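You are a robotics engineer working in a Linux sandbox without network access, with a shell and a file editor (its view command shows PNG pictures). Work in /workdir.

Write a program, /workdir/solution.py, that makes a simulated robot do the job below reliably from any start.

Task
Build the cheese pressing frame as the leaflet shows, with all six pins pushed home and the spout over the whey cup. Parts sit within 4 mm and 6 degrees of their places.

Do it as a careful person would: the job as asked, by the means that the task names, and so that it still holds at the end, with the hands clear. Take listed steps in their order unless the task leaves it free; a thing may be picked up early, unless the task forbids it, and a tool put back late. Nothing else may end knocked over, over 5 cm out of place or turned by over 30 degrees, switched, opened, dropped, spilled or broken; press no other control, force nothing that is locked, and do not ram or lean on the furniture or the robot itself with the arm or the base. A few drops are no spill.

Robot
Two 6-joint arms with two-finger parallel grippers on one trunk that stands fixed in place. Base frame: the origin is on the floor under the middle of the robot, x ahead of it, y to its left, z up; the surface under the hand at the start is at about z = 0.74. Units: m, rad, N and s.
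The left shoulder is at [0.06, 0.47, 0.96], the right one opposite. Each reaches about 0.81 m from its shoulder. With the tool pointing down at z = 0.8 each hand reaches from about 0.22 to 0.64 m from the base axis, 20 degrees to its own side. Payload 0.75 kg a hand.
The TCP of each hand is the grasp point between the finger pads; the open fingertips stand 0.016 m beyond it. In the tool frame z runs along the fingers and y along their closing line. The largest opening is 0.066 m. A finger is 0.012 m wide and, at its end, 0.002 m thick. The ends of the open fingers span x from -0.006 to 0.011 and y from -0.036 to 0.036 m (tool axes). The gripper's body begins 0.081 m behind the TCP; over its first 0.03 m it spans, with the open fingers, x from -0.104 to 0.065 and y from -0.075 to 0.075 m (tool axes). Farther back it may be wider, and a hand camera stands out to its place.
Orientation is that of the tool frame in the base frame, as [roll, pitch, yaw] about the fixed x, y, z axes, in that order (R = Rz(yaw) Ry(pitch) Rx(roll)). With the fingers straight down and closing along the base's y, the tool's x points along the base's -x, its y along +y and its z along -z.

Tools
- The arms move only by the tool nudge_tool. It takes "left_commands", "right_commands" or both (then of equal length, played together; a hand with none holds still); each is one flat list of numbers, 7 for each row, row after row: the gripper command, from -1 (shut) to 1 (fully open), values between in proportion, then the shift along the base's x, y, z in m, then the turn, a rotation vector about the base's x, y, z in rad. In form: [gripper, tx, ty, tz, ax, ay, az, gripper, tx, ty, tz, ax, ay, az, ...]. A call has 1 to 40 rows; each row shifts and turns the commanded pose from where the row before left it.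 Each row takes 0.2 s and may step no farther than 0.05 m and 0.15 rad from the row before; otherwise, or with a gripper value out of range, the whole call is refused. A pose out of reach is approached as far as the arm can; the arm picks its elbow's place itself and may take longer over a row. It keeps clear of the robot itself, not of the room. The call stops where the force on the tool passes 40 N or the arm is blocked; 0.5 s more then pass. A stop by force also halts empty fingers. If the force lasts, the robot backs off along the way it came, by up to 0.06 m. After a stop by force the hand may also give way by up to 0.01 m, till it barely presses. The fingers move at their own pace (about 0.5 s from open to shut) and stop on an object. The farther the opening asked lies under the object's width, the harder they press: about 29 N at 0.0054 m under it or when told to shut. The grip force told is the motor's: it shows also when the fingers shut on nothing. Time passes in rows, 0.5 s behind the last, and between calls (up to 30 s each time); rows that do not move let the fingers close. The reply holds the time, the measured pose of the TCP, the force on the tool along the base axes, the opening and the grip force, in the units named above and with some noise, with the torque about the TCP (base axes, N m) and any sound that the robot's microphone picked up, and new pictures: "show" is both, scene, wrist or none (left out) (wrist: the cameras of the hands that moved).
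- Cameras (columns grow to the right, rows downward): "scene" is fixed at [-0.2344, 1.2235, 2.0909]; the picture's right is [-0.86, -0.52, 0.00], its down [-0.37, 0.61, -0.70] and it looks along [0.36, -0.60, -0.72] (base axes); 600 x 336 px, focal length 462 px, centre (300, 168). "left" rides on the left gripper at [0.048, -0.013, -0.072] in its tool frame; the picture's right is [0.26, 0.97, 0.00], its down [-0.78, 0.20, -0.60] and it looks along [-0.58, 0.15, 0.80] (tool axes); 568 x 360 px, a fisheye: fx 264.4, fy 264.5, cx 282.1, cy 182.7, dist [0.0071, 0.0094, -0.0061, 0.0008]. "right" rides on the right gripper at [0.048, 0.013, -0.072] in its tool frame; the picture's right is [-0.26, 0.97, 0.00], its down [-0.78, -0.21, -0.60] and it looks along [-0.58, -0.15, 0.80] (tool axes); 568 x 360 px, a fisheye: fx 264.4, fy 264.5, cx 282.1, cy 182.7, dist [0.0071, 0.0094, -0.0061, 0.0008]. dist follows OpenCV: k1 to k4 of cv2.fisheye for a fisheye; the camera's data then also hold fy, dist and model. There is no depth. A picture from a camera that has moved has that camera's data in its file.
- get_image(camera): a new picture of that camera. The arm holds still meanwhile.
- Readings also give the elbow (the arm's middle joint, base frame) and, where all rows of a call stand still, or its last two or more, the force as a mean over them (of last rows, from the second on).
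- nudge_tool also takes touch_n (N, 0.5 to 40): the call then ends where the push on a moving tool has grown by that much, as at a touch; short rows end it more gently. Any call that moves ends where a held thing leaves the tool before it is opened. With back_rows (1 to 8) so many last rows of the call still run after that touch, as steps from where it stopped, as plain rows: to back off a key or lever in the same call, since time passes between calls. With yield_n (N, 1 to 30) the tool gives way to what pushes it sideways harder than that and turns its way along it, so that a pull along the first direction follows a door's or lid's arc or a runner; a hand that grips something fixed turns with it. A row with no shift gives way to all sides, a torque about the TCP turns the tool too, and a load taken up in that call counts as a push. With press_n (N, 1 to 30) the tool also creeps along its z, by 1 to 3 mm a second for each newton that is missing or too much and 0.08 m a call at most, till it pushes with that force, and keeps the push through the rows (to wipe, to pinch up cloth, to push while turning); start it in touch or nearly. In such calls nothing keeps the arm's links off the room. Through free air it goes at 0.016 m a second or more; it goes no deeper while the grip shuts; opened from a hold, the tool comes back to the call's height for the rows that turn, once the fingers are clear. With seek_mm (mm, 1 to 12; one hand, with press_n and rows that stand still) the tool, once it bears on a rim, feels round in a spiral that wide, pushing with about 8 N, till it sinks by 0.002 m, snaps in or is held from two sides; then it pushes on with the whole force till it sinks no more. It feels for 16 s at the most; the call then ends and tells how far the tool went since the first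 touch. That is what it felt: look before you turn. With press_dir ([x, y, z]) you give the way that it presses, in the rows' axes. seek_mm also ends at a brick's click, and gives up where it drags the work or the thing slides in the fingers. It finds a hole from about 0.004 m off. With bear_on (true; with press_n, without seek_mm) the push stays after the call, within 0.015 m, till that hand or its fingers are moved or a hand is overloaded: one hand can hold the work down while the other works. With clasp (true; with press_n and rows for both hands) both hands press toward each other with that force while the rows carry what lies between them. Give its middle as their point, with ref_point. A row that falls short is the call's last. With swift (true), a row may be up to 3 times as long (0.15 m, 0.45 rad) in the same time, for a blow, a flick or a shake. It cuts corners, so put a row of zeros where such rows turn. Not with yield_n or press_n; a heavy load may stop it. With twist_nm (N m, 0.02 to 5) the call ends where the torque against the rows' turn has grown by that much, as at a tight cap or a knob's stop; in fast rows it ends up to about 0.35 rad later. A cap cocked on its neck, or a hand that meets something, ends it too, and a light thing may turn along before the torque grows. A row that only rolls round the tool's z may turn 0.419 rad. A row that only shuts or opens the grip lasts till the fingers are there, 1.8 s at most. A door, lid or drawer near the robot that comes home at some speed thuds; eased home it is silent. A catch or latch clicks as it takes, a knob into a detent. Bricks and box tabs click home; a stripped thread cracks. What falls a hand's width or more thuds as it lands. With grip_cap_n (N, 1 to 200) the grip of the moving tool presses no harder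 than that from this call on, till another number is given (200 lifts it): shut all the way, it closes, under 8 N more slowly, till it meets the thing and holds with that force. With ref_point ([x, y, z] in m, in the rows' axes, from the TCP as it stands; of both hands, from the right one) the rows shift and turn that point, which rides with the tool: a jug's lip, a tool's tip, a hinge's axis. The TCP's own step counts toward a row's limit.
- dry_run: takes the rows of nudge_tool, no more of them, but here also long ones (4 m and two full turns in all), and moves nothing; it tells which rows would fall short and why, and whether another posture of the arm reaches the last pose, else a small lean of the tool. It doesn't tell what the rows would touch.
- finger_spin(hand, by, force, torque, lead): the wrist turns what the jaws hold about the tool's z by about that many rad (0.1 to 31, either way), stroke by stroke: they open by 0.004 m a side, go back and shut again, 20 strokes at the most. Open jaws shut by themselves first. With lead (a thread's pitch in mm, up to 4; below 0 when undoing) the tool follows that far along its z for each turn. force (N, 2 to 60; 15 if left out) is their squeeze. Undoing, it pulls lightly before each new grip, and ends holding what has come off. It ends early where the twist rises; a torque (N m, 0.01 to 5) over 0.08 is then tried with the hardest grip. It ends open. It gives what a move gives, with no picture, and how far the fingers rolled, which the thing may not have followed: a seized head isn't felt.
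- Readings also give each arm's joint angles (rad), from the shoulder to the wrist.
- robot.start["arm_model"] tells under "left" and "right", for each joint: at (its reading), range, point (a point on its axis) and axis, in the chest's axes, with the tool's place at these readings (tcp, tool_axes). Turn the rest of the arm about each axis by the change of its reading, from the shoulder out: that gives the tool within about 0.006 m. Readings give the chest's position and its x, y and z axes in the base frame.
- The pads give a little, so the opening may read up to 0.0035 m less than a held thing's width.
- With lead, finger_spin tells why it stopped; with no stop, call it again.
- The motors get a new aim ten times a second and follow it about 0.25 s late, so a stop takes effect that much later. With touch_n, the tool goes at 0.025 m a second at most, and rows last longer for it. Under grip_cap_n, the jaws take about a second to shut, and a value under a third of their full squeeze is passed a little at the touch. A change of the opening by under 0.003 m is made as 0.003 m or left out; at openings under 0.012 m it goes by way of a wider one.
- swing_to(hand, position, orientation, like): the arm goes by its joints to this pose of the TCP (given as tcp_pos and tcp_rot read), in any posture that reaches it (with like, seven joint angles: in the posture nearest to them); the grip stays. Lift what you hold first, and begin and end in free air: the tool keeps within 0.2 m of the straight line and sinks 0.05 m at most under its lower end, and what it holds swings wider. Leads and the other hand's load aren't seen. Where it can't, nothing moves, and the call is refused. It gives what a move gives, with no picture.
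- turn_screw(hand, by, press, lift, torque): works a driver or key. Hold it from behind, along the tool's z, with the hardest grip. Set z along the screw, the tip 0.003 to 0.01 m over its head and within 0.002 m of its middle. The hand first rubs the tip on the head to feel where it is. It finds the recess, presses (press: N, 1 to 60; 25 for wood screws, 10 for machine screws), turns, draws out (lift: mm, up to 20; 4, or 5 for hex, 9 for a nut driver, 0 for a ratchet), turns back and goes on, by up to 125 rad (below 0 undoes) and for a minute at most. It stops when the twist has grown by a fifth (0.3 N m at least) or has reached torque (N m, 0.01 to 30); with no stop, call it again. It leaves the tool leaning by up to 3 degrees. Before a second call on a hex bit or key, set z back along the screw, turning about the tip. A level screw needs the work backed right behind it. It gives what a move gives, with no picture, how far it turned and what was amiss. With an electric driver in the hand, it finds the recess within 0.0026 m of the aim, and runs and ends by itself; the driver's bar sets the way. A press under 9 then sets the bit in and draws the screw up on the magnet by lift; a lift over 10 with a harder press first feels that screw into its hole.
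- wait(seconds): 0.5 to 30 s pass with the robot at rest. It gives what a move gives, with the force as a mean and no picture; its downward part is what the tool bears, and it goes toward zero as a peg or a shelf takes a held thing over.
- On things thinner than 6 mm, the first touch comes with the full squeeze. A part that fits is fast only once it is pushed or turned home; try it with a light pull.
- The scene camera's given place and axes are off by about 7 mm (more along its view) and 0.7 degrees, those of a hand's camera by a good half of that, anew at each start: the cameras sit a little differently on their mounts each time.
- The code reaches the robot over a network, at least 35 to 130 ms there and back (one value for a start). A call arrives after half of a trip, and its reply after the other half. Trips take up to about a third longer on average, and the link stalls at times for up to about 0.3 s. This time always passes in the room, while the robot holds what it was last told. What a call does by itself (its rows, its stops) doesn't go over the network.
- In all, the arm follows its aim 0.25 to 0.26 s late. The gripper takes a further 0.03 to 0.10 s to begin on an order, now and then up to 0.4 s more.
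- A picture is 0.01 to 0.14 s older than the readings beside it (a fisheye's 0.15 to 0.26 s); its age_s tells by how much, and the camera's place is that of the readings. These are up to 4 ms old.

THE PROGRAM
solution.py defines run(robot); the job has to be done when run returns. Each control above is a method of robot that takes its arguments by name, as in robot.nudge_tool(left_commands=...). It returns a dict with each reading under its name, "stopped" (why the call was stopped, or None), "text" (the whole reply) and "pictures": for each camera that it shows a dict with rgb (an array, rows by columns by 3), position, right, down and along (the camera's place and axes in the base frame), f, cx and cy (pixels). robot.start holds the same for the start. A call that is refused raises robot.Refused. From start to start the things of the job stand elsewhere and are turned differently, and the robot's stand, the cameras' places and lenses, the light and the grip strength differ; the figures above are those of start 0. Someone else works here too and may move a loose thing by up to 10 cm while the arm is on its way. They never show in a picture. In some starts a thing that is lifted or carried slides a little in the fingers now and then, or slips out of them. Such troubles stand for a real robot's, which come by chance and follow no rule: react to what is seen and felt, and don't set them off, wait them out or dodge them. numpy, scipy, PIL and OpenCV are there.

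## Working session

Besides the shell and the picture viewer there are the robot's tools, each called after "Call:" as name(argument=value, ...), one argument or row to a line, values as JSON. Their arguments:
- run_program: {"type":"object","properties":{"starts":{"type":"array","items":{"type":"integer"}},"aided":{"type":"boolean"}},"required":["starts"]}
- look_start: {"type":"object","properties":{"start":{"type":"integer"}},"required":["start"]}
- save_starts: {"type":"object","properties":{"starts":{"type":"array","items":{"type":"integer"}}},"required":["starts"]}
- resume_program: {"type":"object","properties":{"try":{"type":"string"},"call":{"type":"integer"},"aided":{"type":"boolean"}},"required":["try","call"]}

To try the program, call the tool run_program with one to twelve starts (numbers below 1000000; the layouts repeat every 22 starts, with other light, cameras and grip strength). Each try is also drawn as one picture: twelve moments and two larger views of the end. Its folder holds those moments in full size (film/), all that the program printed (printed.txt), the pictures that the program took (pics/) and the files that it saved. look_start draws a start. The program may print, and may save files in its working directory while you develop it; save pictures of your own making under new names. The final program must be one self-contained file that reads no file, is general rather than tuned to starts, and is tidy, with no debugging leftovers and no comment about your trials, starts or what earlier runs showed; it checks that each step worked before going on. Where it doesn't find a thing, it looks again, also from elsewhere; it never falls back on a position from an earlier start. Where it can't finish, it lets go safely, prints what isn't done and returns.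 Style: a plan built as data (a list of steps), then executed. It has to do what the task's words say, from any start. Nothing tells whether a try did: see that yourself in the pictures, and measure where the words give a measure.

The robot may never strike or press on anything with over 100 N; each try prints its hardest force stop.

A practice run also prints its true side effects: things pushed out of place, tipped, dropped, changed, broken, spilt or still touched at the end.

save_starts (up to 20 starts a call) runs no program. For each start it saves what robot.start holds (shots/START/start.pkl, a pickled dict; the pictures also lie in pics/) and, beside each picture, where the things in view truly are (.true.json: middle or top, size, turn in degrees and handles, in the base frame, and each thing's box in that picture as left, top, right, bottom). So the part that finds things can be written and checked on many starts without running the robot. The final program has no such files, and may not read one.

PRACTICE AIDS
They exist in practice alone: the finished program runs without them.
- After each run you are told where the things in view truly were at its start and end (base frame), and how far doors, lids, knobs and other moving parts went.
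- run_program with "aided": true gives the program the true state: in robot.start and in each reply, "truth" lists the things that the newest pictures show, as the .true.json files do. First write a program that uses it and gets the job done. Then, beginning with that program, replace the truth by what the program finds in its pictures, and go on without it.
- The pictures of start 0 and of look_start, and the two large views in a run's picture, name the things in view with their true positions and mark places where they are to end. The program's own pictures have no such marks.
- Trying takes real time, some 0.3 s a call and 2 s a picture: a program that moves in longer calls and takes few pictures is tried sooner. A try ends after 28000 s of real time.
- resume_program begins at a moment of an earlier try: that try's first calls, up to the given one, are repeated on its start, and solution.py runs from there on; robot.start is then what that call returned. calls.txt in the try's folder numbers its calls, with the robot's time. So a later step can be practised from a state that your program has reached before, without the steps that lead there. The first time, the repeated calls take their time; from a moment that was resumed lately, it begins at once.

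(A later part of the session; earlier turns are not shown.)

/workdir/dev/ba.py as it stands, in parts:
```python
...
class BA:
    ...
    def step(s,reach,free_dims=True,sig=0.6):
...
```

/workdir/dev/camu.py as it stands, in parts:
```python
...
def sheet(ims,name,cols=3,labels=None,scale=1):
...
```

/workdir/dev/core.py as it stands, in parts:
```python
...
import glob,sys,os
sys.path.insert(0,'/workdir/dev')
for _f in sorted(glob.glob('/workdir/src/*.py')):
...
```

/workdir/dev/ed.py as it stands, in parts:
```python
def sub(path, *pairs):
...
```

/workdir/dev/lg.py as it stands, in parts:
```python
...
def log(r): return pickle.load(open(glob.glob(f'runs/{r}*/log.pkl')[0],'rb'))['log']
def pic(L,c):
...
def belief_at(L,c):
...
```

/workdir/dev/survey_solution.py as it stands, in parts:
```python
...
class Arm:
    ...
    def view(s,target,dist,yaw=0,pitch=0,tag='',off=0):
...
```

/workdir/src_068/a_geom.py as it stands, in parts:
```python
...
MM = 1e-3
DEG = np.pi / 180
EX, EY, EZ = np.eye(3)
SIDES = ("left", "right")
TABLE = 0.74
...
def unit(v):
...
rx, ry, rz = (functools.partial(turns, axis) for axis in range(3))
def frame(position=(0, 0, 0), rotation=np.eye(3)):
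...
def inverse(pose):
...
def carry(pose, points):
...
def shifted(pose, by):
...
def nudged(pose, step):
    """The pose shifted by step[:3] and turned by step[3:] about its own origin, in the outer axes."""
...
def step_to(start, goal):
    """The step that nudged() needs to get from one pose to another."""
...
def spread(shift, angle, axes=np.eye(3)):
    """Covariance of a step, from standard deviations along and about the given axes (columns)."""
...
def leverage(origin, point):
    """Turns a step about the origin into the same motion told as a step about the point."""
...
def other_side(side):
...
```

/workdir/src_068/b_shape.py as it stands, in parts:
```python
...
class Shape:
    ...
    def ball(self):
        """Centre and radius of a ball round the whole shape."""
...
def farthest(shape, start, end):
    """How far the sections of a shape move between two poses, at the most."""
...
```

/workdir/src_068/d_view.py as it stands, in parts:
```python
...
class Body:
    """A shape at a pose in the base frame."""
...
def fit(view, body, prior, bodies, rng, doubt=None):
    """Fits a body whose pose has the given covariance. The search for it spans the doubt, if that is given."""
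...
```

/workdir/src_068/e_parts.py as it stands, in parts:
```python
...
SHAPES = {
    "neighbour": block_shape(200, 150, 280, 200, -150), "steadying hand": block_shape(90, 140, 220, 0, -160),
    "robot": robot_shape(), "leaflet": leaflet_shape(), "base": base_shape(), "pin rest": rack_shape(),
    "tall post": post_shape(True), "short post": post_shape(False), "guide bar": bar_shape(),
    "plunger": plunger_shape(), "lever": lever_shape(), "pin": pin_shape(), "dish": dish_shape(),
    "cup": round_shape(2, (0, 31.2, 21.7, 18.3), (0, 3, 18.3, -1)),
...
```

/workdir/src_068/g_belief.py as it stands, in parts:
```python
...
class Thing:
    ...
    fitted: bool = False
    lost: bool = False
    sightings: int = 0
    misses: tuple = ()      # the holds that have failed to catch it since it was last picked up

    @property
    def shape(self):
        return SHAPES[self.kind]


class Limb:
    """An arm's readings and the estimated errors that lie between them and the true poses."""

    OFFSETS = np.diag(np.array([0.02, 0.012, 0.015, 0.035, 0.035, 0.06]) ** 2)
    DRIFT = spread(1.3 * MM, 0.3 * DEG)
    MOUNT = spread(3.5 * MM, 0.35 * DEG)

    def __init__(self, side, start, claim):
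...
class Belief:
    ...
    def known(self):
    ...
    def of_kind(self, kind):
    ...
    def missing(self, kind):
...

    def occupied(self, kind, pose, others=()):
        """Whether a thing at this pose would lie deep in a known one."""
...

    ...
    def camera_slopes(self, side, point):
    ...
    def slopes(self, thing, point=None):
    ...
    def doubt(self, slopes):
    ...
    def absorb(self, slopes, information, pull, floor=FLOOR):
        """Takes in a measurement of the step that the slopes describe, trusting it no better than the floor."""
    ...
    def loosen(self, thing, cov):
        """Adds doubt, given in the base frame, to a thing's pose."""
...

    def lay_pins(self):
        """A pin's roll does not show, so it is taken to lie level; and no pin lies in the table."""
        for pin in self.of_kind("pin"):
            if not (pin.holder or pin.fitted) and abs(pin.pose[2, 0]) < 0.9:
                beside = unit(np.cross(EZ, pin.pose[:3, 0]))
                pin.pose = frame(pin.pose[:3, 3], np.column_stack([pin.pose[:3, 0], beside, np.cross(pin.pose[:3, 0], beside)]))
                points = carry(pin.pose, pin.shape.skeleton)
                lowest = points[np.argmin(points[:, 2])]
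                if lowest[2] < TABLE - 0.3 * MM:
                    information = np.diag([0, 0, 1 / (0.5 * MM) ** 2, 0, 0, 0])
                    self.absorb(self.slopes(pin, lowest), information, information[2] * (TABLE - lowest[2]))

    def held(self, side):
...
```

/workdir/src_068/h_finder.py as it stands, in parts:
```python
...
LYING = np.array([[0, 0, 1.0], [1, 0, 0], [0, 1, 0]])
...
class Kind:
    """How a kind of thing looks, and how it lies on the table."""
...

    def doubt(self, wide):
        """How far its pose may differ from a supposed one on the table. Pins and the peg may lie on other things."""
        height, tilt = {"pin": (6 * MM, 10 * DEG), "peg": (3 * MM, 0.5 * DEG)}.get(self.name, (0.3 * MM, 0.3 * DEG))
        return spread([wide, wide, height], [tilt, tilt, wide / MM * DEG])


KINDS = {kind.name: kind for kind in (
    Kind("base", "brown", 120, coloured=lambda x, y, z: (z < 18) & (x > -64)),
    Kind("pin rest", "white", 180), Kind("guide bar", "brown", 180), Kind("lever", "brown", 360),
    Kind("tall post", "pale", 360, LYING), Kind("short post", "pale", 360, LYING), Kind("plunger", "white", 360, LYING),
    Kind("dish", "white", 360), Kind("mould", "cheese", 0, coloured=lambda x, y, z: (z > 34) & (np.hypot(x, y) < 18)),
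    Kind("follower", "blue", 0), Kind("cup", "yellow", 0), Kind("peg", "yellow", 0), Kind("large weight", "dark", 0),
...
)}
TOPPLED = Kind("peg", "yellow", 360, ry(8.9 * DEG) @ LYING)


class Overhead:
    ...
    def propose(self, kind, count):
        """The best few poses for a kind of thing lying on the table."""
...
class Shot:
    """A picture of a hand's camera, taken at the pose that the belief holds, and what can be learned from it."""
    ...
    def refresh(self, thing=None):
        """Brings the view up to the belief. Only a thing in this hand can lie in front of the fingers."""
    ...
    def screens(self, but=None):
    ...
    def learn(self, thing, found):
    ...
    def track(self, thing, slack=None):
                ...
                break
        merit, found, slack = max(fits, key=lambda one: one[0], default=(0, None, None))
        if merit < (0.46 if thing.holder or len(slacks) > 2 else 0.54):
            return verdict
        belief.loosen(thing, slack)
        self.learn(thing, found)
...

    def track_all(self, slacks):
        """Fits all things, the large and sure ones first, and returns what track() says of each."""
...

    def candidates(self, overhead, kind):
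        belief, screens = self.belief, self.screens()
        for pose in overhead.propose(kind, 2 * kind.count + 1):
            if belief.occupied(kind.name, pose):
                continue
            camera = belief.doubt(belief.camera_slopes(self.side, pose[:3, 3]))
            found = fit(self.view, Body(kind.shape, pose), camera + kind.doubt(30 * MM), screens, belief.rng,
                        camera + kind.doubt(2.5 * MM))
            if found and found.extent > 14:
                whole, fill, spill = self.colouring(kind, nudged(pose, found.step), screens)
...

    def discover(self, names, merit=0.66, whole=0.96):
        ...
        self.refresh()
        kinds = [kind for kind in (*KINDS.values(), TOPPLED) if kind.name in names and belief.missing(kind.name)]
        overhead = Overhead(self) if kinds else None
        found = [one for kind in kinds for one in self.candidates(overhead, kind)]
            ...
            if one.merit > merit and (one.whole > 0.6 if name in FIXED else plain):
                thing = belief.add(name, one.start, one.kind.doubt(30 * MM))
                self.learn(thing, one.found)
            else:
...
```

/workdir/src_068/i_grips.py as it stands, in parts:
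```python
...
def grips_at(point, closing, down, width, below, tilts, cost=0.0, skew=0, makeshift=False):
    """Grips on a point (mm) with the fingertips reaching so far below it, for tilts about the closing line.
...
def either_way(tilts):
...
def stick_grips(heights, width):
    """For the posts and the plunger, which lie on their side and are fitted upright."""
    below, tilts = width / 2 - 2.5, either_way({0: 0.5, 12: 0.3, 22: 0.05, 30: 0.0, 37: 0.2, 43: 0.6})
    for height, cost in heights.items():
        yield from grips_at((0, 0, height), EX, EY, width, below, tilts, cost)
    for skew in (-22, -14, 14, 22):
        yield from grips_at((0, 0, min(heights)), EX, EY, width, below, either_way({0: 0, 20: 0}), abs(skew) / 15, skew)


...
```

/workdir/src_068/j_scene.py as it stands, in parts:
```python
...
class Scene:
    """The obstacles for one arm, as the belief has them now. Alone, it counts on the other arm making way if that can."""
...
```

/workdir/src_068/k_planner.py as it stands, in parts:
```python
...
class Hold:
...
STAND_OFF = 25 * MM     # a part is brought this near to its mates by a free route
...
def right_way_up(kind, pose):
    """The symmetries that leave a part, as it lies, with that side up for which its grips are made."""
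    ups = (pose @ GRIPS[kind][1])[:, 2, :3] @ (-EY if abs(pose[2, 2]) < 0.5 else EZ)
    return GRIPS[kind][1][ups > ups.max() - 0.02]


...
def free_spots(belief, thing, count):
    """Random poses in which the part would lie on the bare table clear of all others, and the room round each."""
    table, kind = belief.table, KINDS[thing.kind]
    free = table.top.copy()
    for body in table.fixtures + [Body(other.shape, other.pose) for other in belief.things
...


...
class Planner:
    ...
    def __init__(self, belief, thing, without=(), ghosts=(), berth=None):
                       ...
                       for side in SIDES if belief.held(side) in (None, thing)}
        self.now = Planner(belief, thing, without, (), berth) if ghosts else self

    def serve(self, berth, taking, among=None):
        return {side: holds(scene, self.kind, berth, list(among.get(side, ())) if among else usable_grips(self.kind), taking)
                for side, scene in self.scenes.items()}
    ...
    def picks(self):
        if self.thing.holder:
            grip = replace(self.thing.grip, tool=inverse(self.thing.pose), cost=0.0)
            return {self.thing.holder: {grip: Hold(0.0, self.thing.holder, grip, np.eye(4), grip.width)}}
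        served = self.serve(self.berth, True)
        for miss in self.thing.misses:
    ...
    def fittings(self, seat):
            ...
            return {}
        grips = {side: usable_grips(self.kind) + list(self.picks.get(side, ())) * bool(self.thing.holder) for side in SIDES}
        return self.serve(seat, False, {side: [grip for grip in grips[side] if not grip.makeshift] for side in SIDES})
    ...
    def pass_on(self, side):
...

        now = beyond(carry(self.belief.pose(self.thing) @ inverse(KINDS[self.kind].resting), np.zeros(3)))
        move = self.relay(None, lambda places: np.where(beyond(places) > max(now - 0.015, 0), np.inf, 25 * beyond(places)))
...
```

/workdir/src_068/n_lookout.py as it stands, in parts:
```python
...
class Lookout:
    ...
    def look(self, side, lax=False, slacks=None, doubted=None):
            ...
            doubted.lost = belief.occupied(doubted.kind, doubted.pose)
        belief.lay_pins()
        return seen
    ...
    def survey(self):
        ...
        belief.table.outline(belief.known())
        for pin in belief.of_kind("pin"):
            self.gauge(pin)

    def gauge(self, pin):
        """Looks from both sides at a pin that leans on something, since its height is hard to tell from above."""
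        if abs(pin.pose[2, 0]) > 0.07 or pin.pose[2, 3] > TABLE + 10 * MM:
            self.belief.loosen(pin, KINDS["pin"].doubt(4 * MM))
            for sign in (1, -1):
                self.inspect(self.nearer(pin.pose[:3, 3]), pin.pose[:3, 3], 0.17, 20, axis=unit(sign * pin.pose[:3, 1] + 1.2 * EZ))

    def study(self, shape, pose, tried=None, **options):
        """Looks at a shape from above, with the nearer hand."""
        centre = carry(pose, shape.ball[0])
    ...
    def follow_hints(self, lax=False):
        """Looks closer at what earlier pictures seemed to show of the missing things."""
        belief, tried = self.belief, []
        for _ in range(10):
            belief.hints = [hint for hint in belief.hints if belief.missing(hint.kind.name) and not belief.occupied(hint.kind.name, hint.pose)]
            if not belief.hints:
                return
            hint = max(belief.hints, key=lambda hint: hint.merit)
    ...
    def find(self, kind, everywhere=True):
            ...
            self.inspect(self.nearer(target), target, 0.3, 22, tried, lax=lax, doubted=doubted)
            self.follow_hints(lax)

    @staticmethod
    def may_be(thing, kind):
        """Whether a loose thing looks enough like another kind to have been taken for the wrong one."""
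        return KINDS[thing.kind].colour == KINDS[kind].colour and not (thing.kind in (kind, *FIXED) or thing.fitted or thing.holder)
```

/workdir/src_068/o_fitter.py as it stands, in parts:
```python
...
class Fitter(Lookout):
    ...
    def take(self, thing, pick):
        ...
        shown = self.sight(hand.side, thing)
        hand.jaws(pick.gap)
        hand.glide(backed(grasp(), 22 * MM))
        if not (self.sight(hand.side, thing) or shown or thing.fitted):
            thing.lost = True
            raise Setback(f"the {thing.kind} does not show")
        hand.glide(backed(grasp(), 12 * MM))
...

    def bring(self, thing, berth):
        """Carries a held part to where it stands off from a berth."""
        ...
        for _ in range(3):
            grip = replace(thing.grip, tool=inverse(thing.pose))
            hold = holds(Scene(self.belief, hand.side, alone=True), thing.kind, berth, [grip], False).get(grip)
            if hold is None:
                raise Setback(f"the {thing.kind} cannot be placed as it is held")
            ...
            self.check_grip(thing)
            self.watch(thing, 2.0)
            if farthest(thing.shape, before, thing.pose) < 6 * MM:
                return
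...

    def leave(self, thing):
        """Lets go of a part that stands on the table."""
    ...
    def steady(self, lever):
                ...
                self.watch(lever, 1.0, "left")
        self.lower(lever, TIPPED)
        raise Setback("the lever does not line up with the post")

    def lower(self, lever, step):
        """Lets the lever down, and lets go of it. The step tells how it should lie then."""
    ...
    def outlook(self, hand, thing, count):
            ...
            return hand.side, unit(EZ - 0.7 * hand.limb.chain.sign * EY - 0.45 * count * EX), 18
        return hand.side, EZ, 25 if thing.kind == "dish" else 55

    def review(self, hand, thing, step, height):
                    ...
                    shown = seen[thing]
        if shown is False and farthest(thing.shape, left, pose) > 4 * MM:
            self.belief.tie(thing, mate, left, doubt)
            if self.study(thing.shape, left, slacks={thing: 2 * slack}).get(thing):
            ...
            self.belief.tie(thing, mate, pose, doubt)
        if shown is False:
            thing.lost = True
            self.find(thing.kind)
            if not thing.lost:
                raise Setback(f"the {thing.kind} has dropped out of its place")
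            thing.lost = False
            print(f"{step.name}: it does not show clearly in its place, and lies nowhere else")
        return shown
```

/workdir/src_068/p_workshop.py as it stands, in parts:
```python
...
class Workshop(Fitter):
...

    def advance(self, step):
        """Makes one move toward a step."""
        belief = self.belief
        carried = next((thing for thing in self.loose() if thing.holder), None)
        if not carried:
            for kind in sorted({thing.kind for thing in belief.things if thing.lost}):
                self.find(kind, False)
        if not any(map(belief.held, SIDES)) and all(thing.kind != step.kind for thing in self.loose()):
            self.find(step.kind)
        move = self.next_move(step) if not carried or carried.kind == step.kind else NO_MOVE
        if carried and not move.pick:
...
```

```bash
cd /workdir && cat > /tmp/e1.py <<'EOF'
import sys; sys.path.insert(0,'/workdir/dev')
from ed import sub
sub('src/g_belief.py',
'''    lost: bool = False
    sightings: int = 0
''','''    lost: bool = False
    fallen: bool = False    # it may lie tilted, or on another side
    sightings: int = 0
''',
'''        return SHAPES[self.kind]


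class Limb:''','''        return SHAPES[self.kind]

    @property
    def lie(self):
        """How it lies on the table, or would if it were set down."""
        rolled = self.kind in ROLLED and abs(self.pose[1, 1] if self.holder else self.pose[2, 0]) > 0.7
        return (ROLLED if rolled else KINDS)[self.kind]


class Limb:''',
'''    def occupied(self, kind, pose, others=()):''','''    def dropped(self, kind):
        return any(thing.kind == kind and thing.lost and thing.fallen for thing in self.things)

    def occupied(self, kind, pose, others=()):''',
'''    def lay_pins(self):
        """A pin's roll does not show, so it is taken to lie level; and no pin lies in the table."""
        for pin in self.of_kind("pin"):
            if not (pin.holder or pin.fitted) and abs(pin.pose[2, 0]) < 0.9:
                beside = unit(np.cross(EZ, pin.pose[:3, 0]))
                pin.pose = frame(pin.pose[:3, 3], np.column_stack([pin.pose[:3, 0], beside, np.cross(pin.pose[:3, 0], beside)]))
                points = carry(pin.pose, pin.shape.skeleton)
                lowest = points[np.argmin(points[:, 2])]
                if lowest[2] < TABLE - 0.3 * MM:
                    information = np.diag([0, 0, 1 / (0.5 * MM) ** 2, 0, 0, 0])
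                    self.absorb(self.slopes(pin, lowest), information, information[2] * (TABLE - lowest[2]))
''','''    def settle(self):
        """What may lie tilted still does not lie in the table. A pin's roll does not show, so it is taken to lie level."""
        for thing in self.known():
            if (thing.kind == "pin" or thing.fallen) and not (thing.holder or thing.fitted):
                if thing.kind == "pin" and abs(thing.pose[2, 0]) < 0.9:
                    along, beside = thing.pose[:3, 0], unit(np.cross(EZ, thing.pose[:3, 0]))
                    thing.pose = frame(thing.pose[:3, 3], np.column_stack([along, beside, np.cross(along, beside)]))
                points = carry(thing.pose, thing.shape.skeleton)
                lowest = points[np.argmin(points[:, 2])]
                if lowest[2] < TABLE - 0.3 * MM:
                    information = np.diag([0, 0, 1 / (0.5 * MM) ** 2, 0, 0, 0])
                    self.absorb(self.slopes(thing, lowest), information, information[2] * (TABLE - lowest[2]))
''')
sub('src/h_finder.py',
'''    def doubt(self, wide):
        """How far its pose may differ from a supposed one on the table. Pins and the peg may lie on other things."""
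        height, tilt = {"pin": (6 * MM, 10 * DEG), "peg": (3 * MM, 0.5 * DEG)}.get(self.name, (0.3 * MM, 0.3 * DEG))
        return spread([wide, wide, height], [tilt, tilt, wide / MM * DEG])
''','''    def doubt(self, wide, fallen=False):
        """How far its pose may differ from a supposed one on the table. Pins, the peg and what has fallen may lie on other things."""
        height, tilt = (6, 10) if fallen or self.name == "pin" else (3, 0.5) if self.name == "peg" else (0.3, 0.3)
        return spread([wide, wide, height * MM], np.array([tilt, tilt, wide / MM]) * DEG)
''',
'''TOPPLED = Kind("peg", "yellow", 360, ry(8.9 * DEG) @ LYING)
''','''TOPPLED = Kind("peg", "yellow", 360, ry(8.9 * DEG) @ LYING)
ROLLED = {name: Kind(name, KINDS[name].colour, 360, rx(90 * DEG) @ LYING) for name in ("tall post", "short post", "plunger")}
''',
'''        merit, found, slack = max(fits, key=lambda one: one[0], default=(0, None, None))
        if merit''','''        merit, found, slack = max(fits, key=lambda one: one[0], default=(0, None, None))
        if thing.holder and merit < 0.6 and self.swung(thing, prior + slacks[-1], max(merit + 0.2, 0.62)):
            return True
        if merit''',
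'''    def track_all(self, slacks):''','''    def swung(self, thing, doubt, least):
        """Tries whether a held thing agrees better than the least when swung round the jaws' closing line, and then takes it so."""
        belief, tool, pad, best = self.belief, self.belief.limbs[thing.holder].tool(), thing.grip.pad, None
        for angle in np.arange(-90, 91, 15) * DEG:
            pose = frame(pad, ry(angle)) @ frame(-pad) @ thing.pose
            moved = leverage(belief.pose(thing)[:3, 3], carry(tool, pose[:3, 3]))
            found = fit(self.view, Body(thing.shape, tool @ pose), moved @ doubt @ moved.T, self.screens(thing), belief.rng)
            if angle and found and found.extent > 25 and found.weakest > 0.4 and found.agreement > least:
                least, best = found.agreement, (pose, moved, found)
        if best:
            thing.pose, moved, found = best
            belief.loosen(thing, moved @ doubt @ moved.T)
            self.learn(thing, found)
        return bool(best)

    def track_all(self, slacks):''',
'''        belief, screens = self.belief, self.screens()
        for pose in overhead.propose(kind, 2 * kind.count + 1):
            if belief.occupied(kind.name, pose):
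                continue
            camera = belief.doubt(belief.camera_slopes(self.side, pose[:3, 3]))
            found = fit(self.view, Body(kind.shape, pose), camera + kind.doubt(30 * MM), screens, belief.rng,
                        camera + kind.doubt(2.5 * MM))
''','''        belief, screens, fallen = self.belief, self.screens(), self.belief.dropped(kind.name)
        for flat in overhead.propose(kind, 2 * kind.count + 1):
            ray = self.view.pose[:3, 3] - flat[:3, 3]
            raised = (shifted(flat, height * ray / ray[2]) for height in np.arange(4 if fallen else 1) * 7 * MM)
            pose = next((pose for pose in raised if not belief.occupied(kind.name, pose)), None)
            if pose is None:
                continue
            camera = belief.doubt(belief.camera_slopes(self.side, pose[:3, 3]))
            found = fit(self.view, Body(kind.shape, pose), camera + kind.doubt(30 * MM, fallen), screens, belief.rng,
                        camera + kind.doubt(2.5 * MM, fallen))
''',
'''        kinds = [kind for kind in (*KINDS.values(), TOPPLED) if kind.name in names and belief.missing(kind.name)]
''','''        kinds = [*KINDS.values(), TOPPLED, *(ROLLED[name] for name in ROLLED if belief.dropped(name))]
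        kinds = [kind for kind in kinds if kind.name in names and belief.missing(kind.name)]
''',
'''one.kind.doubt(30 * MM))
                self.learn''','''one.kind.doubt(30 * MM, belief.dropped(name)))
                self.learn''')
sub('src/i_grips.py',
'''    """For the posts and the plunger, which lie on their side and are fitted upright."""
    below, tilts = width / 2 - 2.5, either_way({0: 0.5, 12: 0.3, 22: 0.05, 30: 0.0, 37: 0.2, 43: 0.6})
    for height, cost in heights.items():
        yield from grips_at((0, 0, height), EX, EY, width, below, tilts, cost)
    for skew in (-22, -14, 14, 22):
        yield from grips_at((0, 0, min(heights)), EX, EY, width, below, either_way({0: 0, 20: 0}), abs(skew) / 15, skew)
''','''    """For the posts and the plunger, which lie on one of their sides and are fitted upright."""
    below, tilts = width / 2 - 2.5, either_way({0: 0.5, 12: 0.3, 22: 0.05, 30: 0.0, 37: 0.2, 43: 0.6})
    for closing, down in (EX, EY), (EY, EX):
        for height, cost in heights.items():
            yield from grips_at((0, 0, height), closing, down, width, below, tilts, cost)
        for skew in (-22, -14, 14, 22):
            yield from grips_at((0, 0, min(heights)), closing, down, width, below, either_way({0: 0, 20: 0}), abs(skew) / 15, skew)
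''')
EOF
python /tmp/e1.py; sed -n 1,130p src/a_geom.py | grep -n "def \|^[A-Z]" ; grep -n "post\|plunger" src/e_parts.py; awk '{print length}' src/*.py | sort -n | tail -3
```

```text
3:The parts are known as shapes (edges and solids). Their edges are fitted to the pictures, which tells
19:MM = 1e-3
20:DEG = np.pi / 180
21:EX, EY, EZ = np.eye(3)
22:SIDES = ("left", "right")
23:TABLE = 0.74
28:def unit(v):
33:def turn(vector):
38:def turn_of(matrix):
47:def turns(axis, angles):
60:def frame(position=(0, 0, 0), rotation=np.eye(3)):
66:def inverse(pose):
70:def carry(pose, points):
74:def shifted(pose, by):
78:def backed(tool, by):
82:def nudged(pose, step):
87:def step_to(start, goal):
92:def spread(shift, angle, axes=np.eye(3)):
100:def leverage(origin, point):
107:def both(rotation):
112:def across(axis):
118:def other_side(side):
122:def heading(vector):
126:def wrap(angle):
130:DOWN = np.diag([-1.0, 1.0, -1.0])
34:def post_shape(tall):
67:def plunger_shape():
154:    "tall post": post_shape(True), "short post": post_shape(False), "guide bar": bar_shape(),
155:    "plunger": plunger_shape(), "lever": lever_shape(), "pin": pin_shape(), "dish": dish_shape(),
146
154
154
```

```bash
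cd /workdir && sed -n 20,110p src/e_parts.py
```

```text
        shape.prism((16.5, 16.5, 20, 0, y), (16.5, 16.5, 56, 0, y))
        shape.square(13.3, 13.3, 56, y=y)
        holes(shape, 16.5, 42, 4.5, y)
        for sign in (1, -1):
            shape.solid(1.6, 16.5, 20, 56, sign * 14.9, y)
            shape.solid(16.5, 1.6, 20, 56, 0, y + sign * 14.9)
            shape.circle((sign * 50, y / 85 * 105, 21), EZ, 7.8)
            shape.disc(20, 25.5, 5, x=sign * 50, y=y / 85 * 105, ends=(False, False), sides=False)
    shape.disc(20, 26, 54.1, 51.3, sides=False)
    shape.box(31.5, 30, 0, 3, x=-95.8)
    shape.disc(3, 9, 24.3, 22.4, x=-96.7, sides=False)
    return shape


def post_shape(tall):
    shape = Shape()
    for x, y, _ in shape.square(12.3, 12.3, 0.2):
        shape.line((x, y, 0), (x * 1.05, y * 1.05, 12))
        shape.line((x * 1.05, y * 1.05, 12), (x * 1.05, y * 1.05, 114.8))
    shape.square(12.9, 12.9, 114.8)
    shape.solid(12.3, 12.3, 0, 12)
    shape.solid(12.9, 12.9, 12, 114.8)
    holes(shape, 12.9, 22)
    holes(shape, 10.6, 142.2)
    shape.box(10.6, 10.6, 114.8, 168.5 if tall else 151.6)
    if tall:
        fork(shape, 10.6, 168.5, 194.6, 180.6)
    else:
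        shape.square(10.1, 10.1, 154.8)
        shape.solid(10.1, 10.1, 151, 154.8)
    return shape


def bar_shape():
    shape = Shape()
    shape.prism((18.9, 109.6, 0.2), (18.9, 109.6, 17.6))
    start = -109.6
    for y, half in ((-85, 11.5), (0, 10.45), (85, 11.5)):
        shape.prism((half, half, 0.2, 0, y), (half, half, 17.6, 0, y))
        for sign in (1, -1):
            shape.solid((18.9 - half) / 2, half + 1, 0.2, 17.6, sign * (18.9 + half) / 2, y)
        shape.solid(18.9, (y - half - start) / 2, 0.2, 17.6, y=(y - half + start) / 2)
        start = y + half
    shape.solid(18.9, (109.6 - start) / 2, 0.2, 17.6, y=(109.6 + start) / 2)
    return shape


def plunger_shape():
    shape = Shape()
    shape.box(9.4, 9.4, 0.1, 93)
    fork(shape, 9.7, 93, 118.8, 104)
    return shape


def lever_shape():
    shape = Shape()
    shape.box(5.4, 117.4, 0, 20.6, y=-17.6)
    shape.disc(0, 20.6, 16, 5.4, y=-150.2)
    for y in (0, 85):
        holes(shape, 5.4, 10.8, y=y)
    return shape


def pin_shape():
    shape = Shape(1.5)
    shape.tube((-19.4, 0, 0), (0, 0, 0), 7.9)
    shape.tube((-21.9, 0, 0), (-19.4, 0, 0), 5.4, ends=(True, False), sides=False)
    shape.tube((0, 0, 0), (36.5, 0, 0), 3.05, ends=(False, True))
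    shape.outline((36.5, 0, 0), (40, 0, 0), 3.05, 1.4)
    shape.tube((36.5, 0, 0), (40, 0, 0), 1.4, ends=(False, True), sides=False)
    return shape


def dish_shape():
    shape = Shape(3)
    shape.disc(0, 19.4, 50, 46.4, ends=(False, True))
    shape.circle((0, 0, 0), EZ, 50)
    shape.disc(0, 4, 47, ends=(False, False), sides=False)
    shape.disc(4, 8.2, 41.2, 39.3, ends=(False, True), sides=False)
    for y in (7.7, -7.7):
        shape.line((-47, y, 28), (-86, y, 28))
        shape.line((-50, y, 20), (-86, y, 20))
        shape.line((-86, y, 20), (-86, y, 28))
        shape.solid(19.5, 0.8, 20, 28, -66.5, y * 0.9)
    shape.line((-86, -7.7, 21), (-86, 7.7, 21))
    shape.solid(19.5, 7.7, 20, 22, -66.5)
    return shape


def round_shape(spacing, *discs):
    """Stacked discs (bottom, top, radius, bore); a negative bore marks a filling, of which only the top shows."""
```

```bash
cd /workdir && cat > /tmp/e2.py <<'EOF'
import sys; sys.path.insert(0,'/workdir/dev')
from ed import sub
sub('src/h_finder.py',
'if angle and found and found.extent','if found and found.extent',
'if thing.holder and merit < 0.6 and self.swung','if thing.holder and len(slacks) > 2 and merit < 0.6 and self.swung')
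sub('src/k_planner.py',
'''@ (-EY if abs(pose[2, 2]) < 0.5 else EZ)''','''@ (EZ if abs(pose[2, 2]) > 0.5 else -EY - EX * (kind in ROLLED))''',
'''    table, kind = belief.table, KINDS[thing.kind]
''','''    table, kind = belief.table, thing.lie
''',
'''        self.now = Planner(belief, thing, without, (), berth) if ghosts else self
''','''        self.now = Planner(belief, thing, without, (), berth) if ghosts else self
        self.grips = [grip for grip in usable_grips(self.kind) if abs((thing.lie.resting @ grip.tool)[2, 1]) < 0.5]
''',
'''if among else usable_grips(self.kind), taking)''','''if among else self.grips, taking)''',
'''        if self.thing.holder:
            grip = replace(self.thing.grip, tool=inverse(self.thing.pose), cost=0.0)
            return {self.thing.holder: {grip: Hold(0.0, self.thing.holder, grip, np.eye(4), grip.width)}}
''','''        """The holds that can take the part. A held one is held as it is; or as it was taken, if the table can turn it back."""
        if self.thing.holder:
            grips = replace(self.thing.grip, tool=inverse(self.thing.pose), cost=0.0), replace(self.thing.grip, cost=3.0, makeshift=True)
            return {self.thing.holder: {grip: Hold(0.0, self.thing.holder, grip, np.eye(4), grip.width) for grip in grips}}
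''',
'''grips = {side: usable_grips(self.kind) + list(''','''grips = {side: self.grips + list(''',
'''inverse(KINDS[self.kind].resting)''','''inverse(self.thing.lie.resting)''')
sub('src/n_lookout.py',
'belief.lay_pins()','belief.settle()',
'''        for pin in belief.of_kind("pin"):
            self.gauge(pin)

    def gauge(self, pin):
        """Looks from both sides at a pin that leans on something, since its height is hard to tell from above."""
        if abs(pin.pose[2, 0]) > 0.07 or pin.pose[2, 3] > TABLE + 10 * MM:
            self.belief.loosen(pin, KINDS["pin"].doubt(4 * MM))
            for sign in (1, -1):
                self.inspect(self.nearer(pin.pose[:3, 3]), pin.pose[:3, 3], 0.17, 20, axis=unit(sign * pin.pose[:3, 1] + 1.2 * EZ))
''','''        for pin in belief.of_kind("pin"):
            if abs(pin.pose[2, 0]) > 0.07 or pin.pose[2, 3] > TABLE + 10 * MM:
                self.gauge(pin)

    def gauge(self, thing):
        """Looks from both sides at a thing that may lean on something, since its height is hard to tell from above."""
        centre, radius = carry(thing.pose, thing.shape.ball[0]), thing.shape.ball[1]
        beside = np.linalg.eigh(np.cov(carry(thing.pose, thing.shape.skeleton)[:, :2].T))[1][:, 0]
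        self.belief.loosen(thing, thing.lie.doubt(4 * MM, True))
        for sign in (1, -1):
            self.inspect(self.nearer(centre), centre, 0.14 + radius, 20, axis=unit(np.append(sign * beside, 1.2)))
''',
'''        belief, tried = self.belief, []
        places = [(thing.pose[:2, 3] + shift, None) for shift in ((0, 0), (0.07, 0), (-0.07, 0), (0, 0.08), (0, -0.08))
                  for thing in belief.things if thing.kind == kind and thing.lost]
''','''        belief, tried = self.belief, []
        lost = [thing for thing in belief.things if thing.kind == kind and thing.lost]
        places = [(carry(thing.pose, thing.shape.ball[0])[:2] + shift, None)
                  for shift in ((0, 0), (0.07, 0), (-0.07, 0), (0, 0.08), (0, -0.08)) for thing in lost]
''',
'''            self.follow_hints(lax)

''','''            self.follow_hints(lax)

    def find_anew(self, thing):
        """Searches for a thing that may have fallen. Returns whether it has turned up; if not, it is taken to be where it was."""
        thing.lost = thing.fallen = True
        self.find(thing.kind)
        found, thing.lost = not thing.lost, False
        return found

''')
EOF
python /tmp/e2.py
```

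```text
(no output)
```

```bash
cd /workdir && cat > /tmp/e3.py <<'EOF'
import sys; sys.path.insert(0,'/workdir/dev')
from ed import sub
sub('src/k_planner.py',
'''        """The holds that can take the part. A held one is held as it is; or as it was taken, if the table can turn it back."""
        if self.thing.holder:
            grips = replace(self.thing.grip, tool=inverse(self.thing.pose), cost=0.0), replace(self.thing.grip, cost=3.0, makeshift=True)
            return {self.thing.holder: {grip: Hold(0.0, self.thing.holder, grip, np.eye(4), grip.width) for grip in grips}}
''','''        if self.thing.holder:
            grip = replace(self.thing.grip, tool=inverse(self.thing.pose), cost=0.0)
            return {self.thing.holder: {grip: Hold(0.0, self.thing.holder, grip, np.eye(4), grip.width)}}
''')
sub('src/g_belief.py','# it may lie tilted, or on another side','# once it has, it may lie tilted or on another side')
sub('src/o_fitter.py',
'''pick.gap)
            raise Setback(f"the jaws have not caught''','''pick.gap)
            if len(thing.misses) > 1:
                self.find_anew(thing)
            raise Setback(f"the jaws have not caught''',
'''    def bring(self, thing, berth):''','''    def hold_for(self, thing, berth):
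        """How the arm can serve a berth with a part as it sits in the jaws, if it can."""
        grip = replace(thing.grip, tool=inverse(thing.pose))
        return holds(Scene(self.belief, thing.holder, alone=True), thing.kind, berth, [grip], False).get(grip)

    def bring(self, thing, berth):''',
'''            grip = replace(thing.grip, tool=inverse(thing.pose))
            hold = holds(Scene(self.belief, hand.side, alone=True), thing.kind, berth, [grip], False).get(grip)
''','''            hold = self.hold_for(thing, berth)
''',
'''            self.watch(thing, 2.0)
''','''            if self.watch(thing, 2.0) is False and berth.mates:
                thing.grip, thing.fallen = replace(thing.grip, makeshift=True), True
                raise Setback(f"the {thing.kind} does not sit in the jaws as it should")
''',
'''    def leave(self, thing):''','''    def flatten(self, thing):
        """Sets down a part that has swung too far in the jaws to be laid flat. The table turns it back."""
        hand, swung = self.use(thing.holder), thing.pose
        thing.pose = inverse(thing.grip.tool)
        spot = Planner(self.belief, thing).relay().spot
        hold, thing.pose = spot and self.hold_for(thing, spot), swung
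        if hold:
            tool = spot.pose @ hold.symmetry @ thing.grip.tool
            overhang = TABLE - carry(tool @ swung, thing.shape.skeleton)[:, 2].min()
            hand.travel_to(shifted(tool, (overhang + STAND_OFF) * EZ))
            hand.glide(shifted(tool, 3 * MM * EZ), 3 * MM)
            thing.pose, thing.fallen = inverse(thing.grip.tool), True
            self.leave(thing)

    def leave(self, thing):''',
'''        return hand.side, EZ, 25 if thing.kind == "dish" else 55
''','''        if thing.kind in (*ROLLED, "peg"):
            return hand.side, FRONT, 35
        return hand.side, EZ, 25 if thing.kind == "dish" else 55
''',
'''        if shown is False and farthest(thing.shape, left, pose) > 4 * MM:
''','''        gone = shown is False or not (shown or pin)
        if gone and farthest(thing.shape, left, pose) > 4 * MM:
''',
'''        if shown is False:
            thing.lost = True
            self.find(thing.kind)
            if not thing.lost:
                raise Setback(f"the {thing.kind} has dropped out of its place")
            thing.lost = False
            print''','''        if gone:
            if self.find_anew(thing):
                raise Setback(f"the {thing.kind} has dropped out of its place")
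            print''')
sub('src/p_workshop.py',
'''    def advance(self, step):
        """Makes one move toward a step."""
        belief = self.belief
        carried = next((thing for thing in self.loose() if thing.holder), None)
        if not carried:
            for kind in sorted({thing.kind for thing in belief.things if thing.lost}):
                self.find(kind, False)
        if not any(map(belief.held, SIDES)) and all(thing.kind != step.kind for thing in self.loose()):
            self.find(step.kind)
''','''    def take_stock(self, step):
        """Looks for what has been lost, all over the table if a step needs it, and makes sure of how fallen things lie."""
        for kind in sorted({thing.kind for thing in self.belief.things if thing.lost}):
            self.find(kind, False)
        if not any(map(self.belief.held, SIDES)) and all(thing.kind != step.kind for thing in self.loose()):
            self.find(step.kind)
        for thing in self.loose():
            if thing.fallen and thing.sightings < 3:
                self.gauge(thing)

    def advance(self, step):
        """Makes one move toward a step."""
        carried = next((thing for thing in self.loose() if thing.holder), None)
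        if not carried:
            self.take_stock(step)
''',
'''                self.lower(lever, TIPPED)
            raise Setback(f"there is no way''','''                self.lower(lever, TIPPED)
            elif carried and not self.berth_of(carried).mates:
                self.flatten(carried)
            raise Setback(f"there is no way''',
'''                    thing.lost = True
                    self.parts =''','''                    thing.lost = thing.fallen = True
                    self.parts =''')
EOF
python /tmp/e3.py; cat dev/core.py | head -30; cat dev/heldstat.py; bash dev/tr.sh 068_start49 39 80 | cut -c1-170
```

```text
# loads the source files into one namespace
import glob,sys,os
sys.path.insert(0,'/workdir/dev')
for _f in sorted(glob.glob('/workdir/src/*.py')):
    exec(compile(open(_f).read(),_f,'exec'),globals())
import pickle,json,time
DBG=[]
globals().setdefault("DEBUG",lambda *a:DBG.append(a))
from camu import pics,sheet
np.set_printoptions(precision=4, suppress=True, linewidth=170)
def tcp_of(r,side):
    a=r[side+'_tcp_rot']; return frame(r[side+'_tcp_pos'],rz(a[2])@ry(a[1])@rx(a[0]))
def draw(view,bodies,screens=(),scale=2,crop=None,gamma=1,flip=True):
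    im=cv2.resize((255*(view.rgb/255)**gamma).astype(np.uint8),None,fx=scale,fy=scale,interpolation=cv2.INTER_CUBIC)
    for k,b in enumerate(bodies):
        _,_,px=visible(view,b,screens)
        for u,v in (px+0.5)*scale-0.5:
            cv2.circle(im,(int(u*16),int(v*16)),12,[(0,255,0),(255,0,255),(0,255,255)][k%3],-1,cv2.LINE_AA,4)
    if crop is not None:
        x,y,w,h=[int(c*scale) for c in crop]; x=int(np.clip(x,0,im.shape[1]-w)); y=int(np.clip(y,0,im.shape[0]-h)); im=im[y:y+h,x:x+w]
    return im[::-1,::-1] if flip else im
from lg import *
import re,collections
tot=collections.Counter()
for f in sorted(glob.glob('runs/0[3-9]*/trace.txt')):
    r=f.split('/')[1]
    if int(r[:3])<45: continue
    kind=None; prev=''
    for l in open(f):
        m=re.match(r'\d+\s+take (.*?) (left|right)',l)
        if m: kind=m.group(1)
        m=re.search(r'held:(\w+).*dheld \[(.*?)\]',l)
        if m:
            v=np.array(m.group(2).split(),float); tot[kind,m.group(1)]+=1
            if m.group(1)!='True' and kind!='pin' or (np.abs(v[3:]).max()>4.5 or np.abs(v[:3]).max()>5) and 'travel' in prev: print(r,l.split()[0],kind,m.group(1),v if m.group(1)=='True' else '','after',prev.split()[1])
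        if 'held thing left' in l and 'SETBACK' in l: print(r,l.split()[0],kind,'SLIPPED OUT')
        prev=l
print(sorted(tot.items(),key=str))
39 look r 7 dtool [0.2 0.7 0.3]
39 ==== STEP short post call 39
39 next_move short post -> move short post 0.2 
39 take short post left c0.0+0.2 w26 gap46 z[0 87 -50] x[0 50 87] at[0 -8 99]
42 travel_to err[1.1 -0.2 0.4 -0.1 -0.3 -0.3]
43 look l 6 dtool [0.4 -1. 1.3]
45 glide err[-1.8 -1.9 -0. 0.1 0.3 -0.1]
46 look l 5 dtool [-0.4 -0. 0.2]
47 glide err[1.4 -0.5 -0. -0.1 -0. -0.3]
48 steer err[-0.2 0.5 0.3 0.1 -0.7 -0.4]
49 steer err[-0.2 1. -0.2 0.1 -0.8 -0.4]
50 jaws 0.0m 25.3
51 glide err[-0. 0.8 -0.5 0.2 0.3 0.1]
52 look l 3 held:True dtool [0.4 -0.2 0.] dheld [-0. -0.2 0. 0.7 0. -0.3]
54 travel_to err[2.1 1.2 0.1 0.2 -0.2 0.1]
55 look l 4 -short post held:False dtool [0.9 -0.4 -1.4] dheld [-0. 0. -0. -0. -0. -0.]
56 glide err[-0.2 0.5 -0.9 0. 0.5 0.5]
57 look l 4 held:True dtool [0.2 0.1 -0.4] dheld [-3.9 -2. 0.7 -0. -0.1 1.2]
58 steer err[-0.6 -0.2 -0.8 -0. -0.4 -0.1]
59 steer err[-0.3 -0.2 0.6 -0.1 -0.4 -0.1]
60 steer err[-1. 0.8 -1.3 -0. -0.2 -0.1]
61 steer err[1.4 -0.9 -0.1 -0. -0.1 0.]
62 steer err[0.7 0. -0.4 0.3 0.3 0.]
63 push 0.4N err[0.1 0.9 -0.7 0.2 0.6 -0.]
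63 slide 28.0m -> 27.3m 
64 look l 7 held:True dtool [0.2 0.1 -0.5] dheld [-0.2 -1. -0.2 0. -0.2 0.6]
65 push 0.4N err[-0.7 0.5 0. -0. 0.3 -0.2]
66 push 1.5N err[-1.6 1.2 -4.2 0.4 0.9 0.1]
66 slide -1.0m -> -5.2m 
68 look l 6 -short post held:False dtool [0.1 -0. -0.5] dheld [-0. -0. -0. 0. -0. 0.]
70 glide err[-0.7 0.7 3.5 -0.4 0.3 -0.1]
71 look l 7 -short post dtool [0.2 -0.1 0.6]
74 look l 9 -short post dtool [0.2 -0.3 0.1]
76 look l 7 dtool [-0.4 0.5 -2.1]
78 look l 12 dtool [-0.5 -0.2 -0.7]
78 review -> True off[2. 2.4 -4.8] rot[-0.7 4.1 0.] h-4.6
78 SETBACK the short post is not in its place
78 ==== STEP short post call 78
78 next_move short post -> move short post 0.0 
78 take short post right c0.0+0.0 w26 gap46 z[0 87 -50] x[0 50 87] at[0 -8 76]
```

```bash
cd /workdir && cat > dev/sw1.py <<'EOF'
from lg import *
_sw=Shot.swung
def swung(self,thing,doubt,least):
    p0=thing.pose; t=time.time(); r=_sw(self,thing,doubt,least); print(CUR,thing.kind,'least %.2f'%least,r,np.round(step_to(p0,thing.pose)*[1e3,1e3,1e3,57,57,57],1) if r else '','%.1fs'%(time.time()-t),flush=True); return r
Shot.swung=swung
for run in sys.argv[1:]:
    L=log(run); n=0
    for s in L:
        if s['kind']=='snap' and s['before'] and any(t[3] for t in s['things']):
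            shop=belief_at(L,s['call']); b=shop.belief; side=s['side']; thing=b.held(side) or b.held(other_side(side))
            if thing is None: continue
            CUR=f"{run} {s['call']}"; n+=1
            def look(side,slacks=None): return Shot(b,side,pic(L,s['call'])).track_all(slacks)
            shop.look=look; shop.watch(thing,0.0,side)
    print(run,n,'looks',flush=True)
EOF
cd dev && timeout 560 python sw1.py 068_start49 068_start51 068_start69 067_start57
```

```text
068_start49 55 short post least 0.62 False  1.0s
068_start49 57 short post least 0.65 False  1.0s
068_start49 64 short post least 0.68 False  0.9s
068_start49 68 short post least 0.62 False  0.9s
068_start49 5 looks
068_start51 471 pin least 0.80 False  0.5s
068_start51 475 pin least 0.80 False  0.6s
068_start51 477 pin least 0.79 False  0.6s
068_start51 556 pin least 0.76 False  0.5s
068_start51 730 lever least 0.62 False  0.0s
068_start51 733 lever least 0.62 False  0.0s
068_start51 115 looks
068_start69 164 pin least 0.79 False  0.5s
068_start69 198 pin least 0.78 False  0.5s
068_start69 346 follower least 0.75 False  0.7s
068_start69 358 follower least 0.76 False  0.6s
068_start69 361 follower least 0.77 False  0.5s
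068_start69 737 lever least 0.62 False  0.0s
068_start69 740 lever least 0.62 False  0.0s
068_start69 749 pin least 0.79 False  0.5s
068_start69 751 pin least 0.80 False  0.5s
068_start69 119 looks
067_start57 215 pin least 0.79 False  0.4s
067_start57 637 pin least 0.76 False  0.5s
067_start57 672 lever least 0.62 False  0.0s
067_start57 675 lever least 0.62 False  0.0s
067_start57 866 small weight least 0.70 False  0.4s
067_start57 107 looks
```

```bash
cd /workdir && cat > dev/sw2.py <<'EOF'
from lg import *
L=log('068_start49'); ims=[]
for c in (55,57):
    shop=belief_at(L,c); b=shop.belief; thing=b.held('left'); shot=Shot(b,'left',pic(L,c)); shot.refresh(thing)
    tool=b.limbs['left'].tool(); pad=thing.grip.pad; best=None
    for angle in np.arange(-90,91,15)*DEG:
      for k in range(2):
        pose=frame(pad,ry(angle))@frame(-pad)@thing.pose
        back=leverage(carry(tool,pad),carry(tool,pose[:3,3]))
        d=back@spread(np.array([6,1,6])*MM*(1+k),np.array([2,12,2])*DEG*(1,1,1),tool[:3,:3])@back.T
        f=fit(shot.view,Body(thing.shape,tool@pose),d,shot.screens(thing),b.rng)
        if f:
            p=nudged(tool@pose,f.step); q=inverse(tool)@p
            print(c,round(angle/DEG),k,'%.2f %.2f %.0f'%(f.agreement,f.weakest,f.extent),np.round(carry(q@inverse(thing.pose),pad)*1e3-pad*1e3,1),np.round(step_to(thing.pose,q)[3:]/DEG,1))
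            if f.extent>25 and (best is None or f.agreement>best[0]): best=f.agreement,p
    ims.append(draw(shot.view,[Body(thing.shape,best[1])],shot.screens(thing),scale=1.2))
sheet([np.ascontiguousarray(i) for i in ims],'v/a.png',2,[55,57])
EOF
cd dev && python sw2.py | awk '$4>0.4'
```

```text
55 -60 0 0.45 0.21 199 [-4.5  0.1 -1.4] [ -0.1 -56.5   8.1]
55 -15 0 0.44 0.24 201 [-6.2  0.1  1.5] [ 0.  -0.5  0. ]
55 0 0 0.47 0.33 208 [-6.9  0.2  2.9] [ 0.  -4.9  0. ]
55 0 1 0.45 0.31 199 [-6.9  0.2  2.8] [-0.6 -4.9  0.1]
55 15 0 0.53 0.52 113 [ 0.5 -0.2 11.5] [-0.7 29.2  1.6]
55 15 1 0.48 0.42 107 [-0.1 -0.1 12.7] [-1.1 29.3  1.4]
55 30 0 0.45 0.33 100 [ 4.7 -0.  13.2] [-0.2 35.6  0.9]
55 30 1 0.52 0.44 90 [ 7.4  0.1 12.5] [-0.6 38.7  1.1]
57 -90 0 0.43 0.20 165 [-7.3 -0.3 -3.1] [  2.3 -89.2   7.8]
57 -15 0 0.44 0.21 243 [-7.6 -0.3  4.8] [ 0.1 -5.   1.3]
57 0 0 0.50 0.33 208 [-3.9 -0.2  1.2] [-0.5 -1.8  1.5]
57 15 0 0.56 0.43 129 [ 1.2 -0.2 12.4] [-0.4 30.3  1.6]
57 30 0 0.51 0.40 88 [ 6.2  0.  13.7] [-0.7 37.5  1.2]
57 30 1 0.41 0.32 92 [ 5.5  2.7 14.2] [-2.  36.9  0.2]
```

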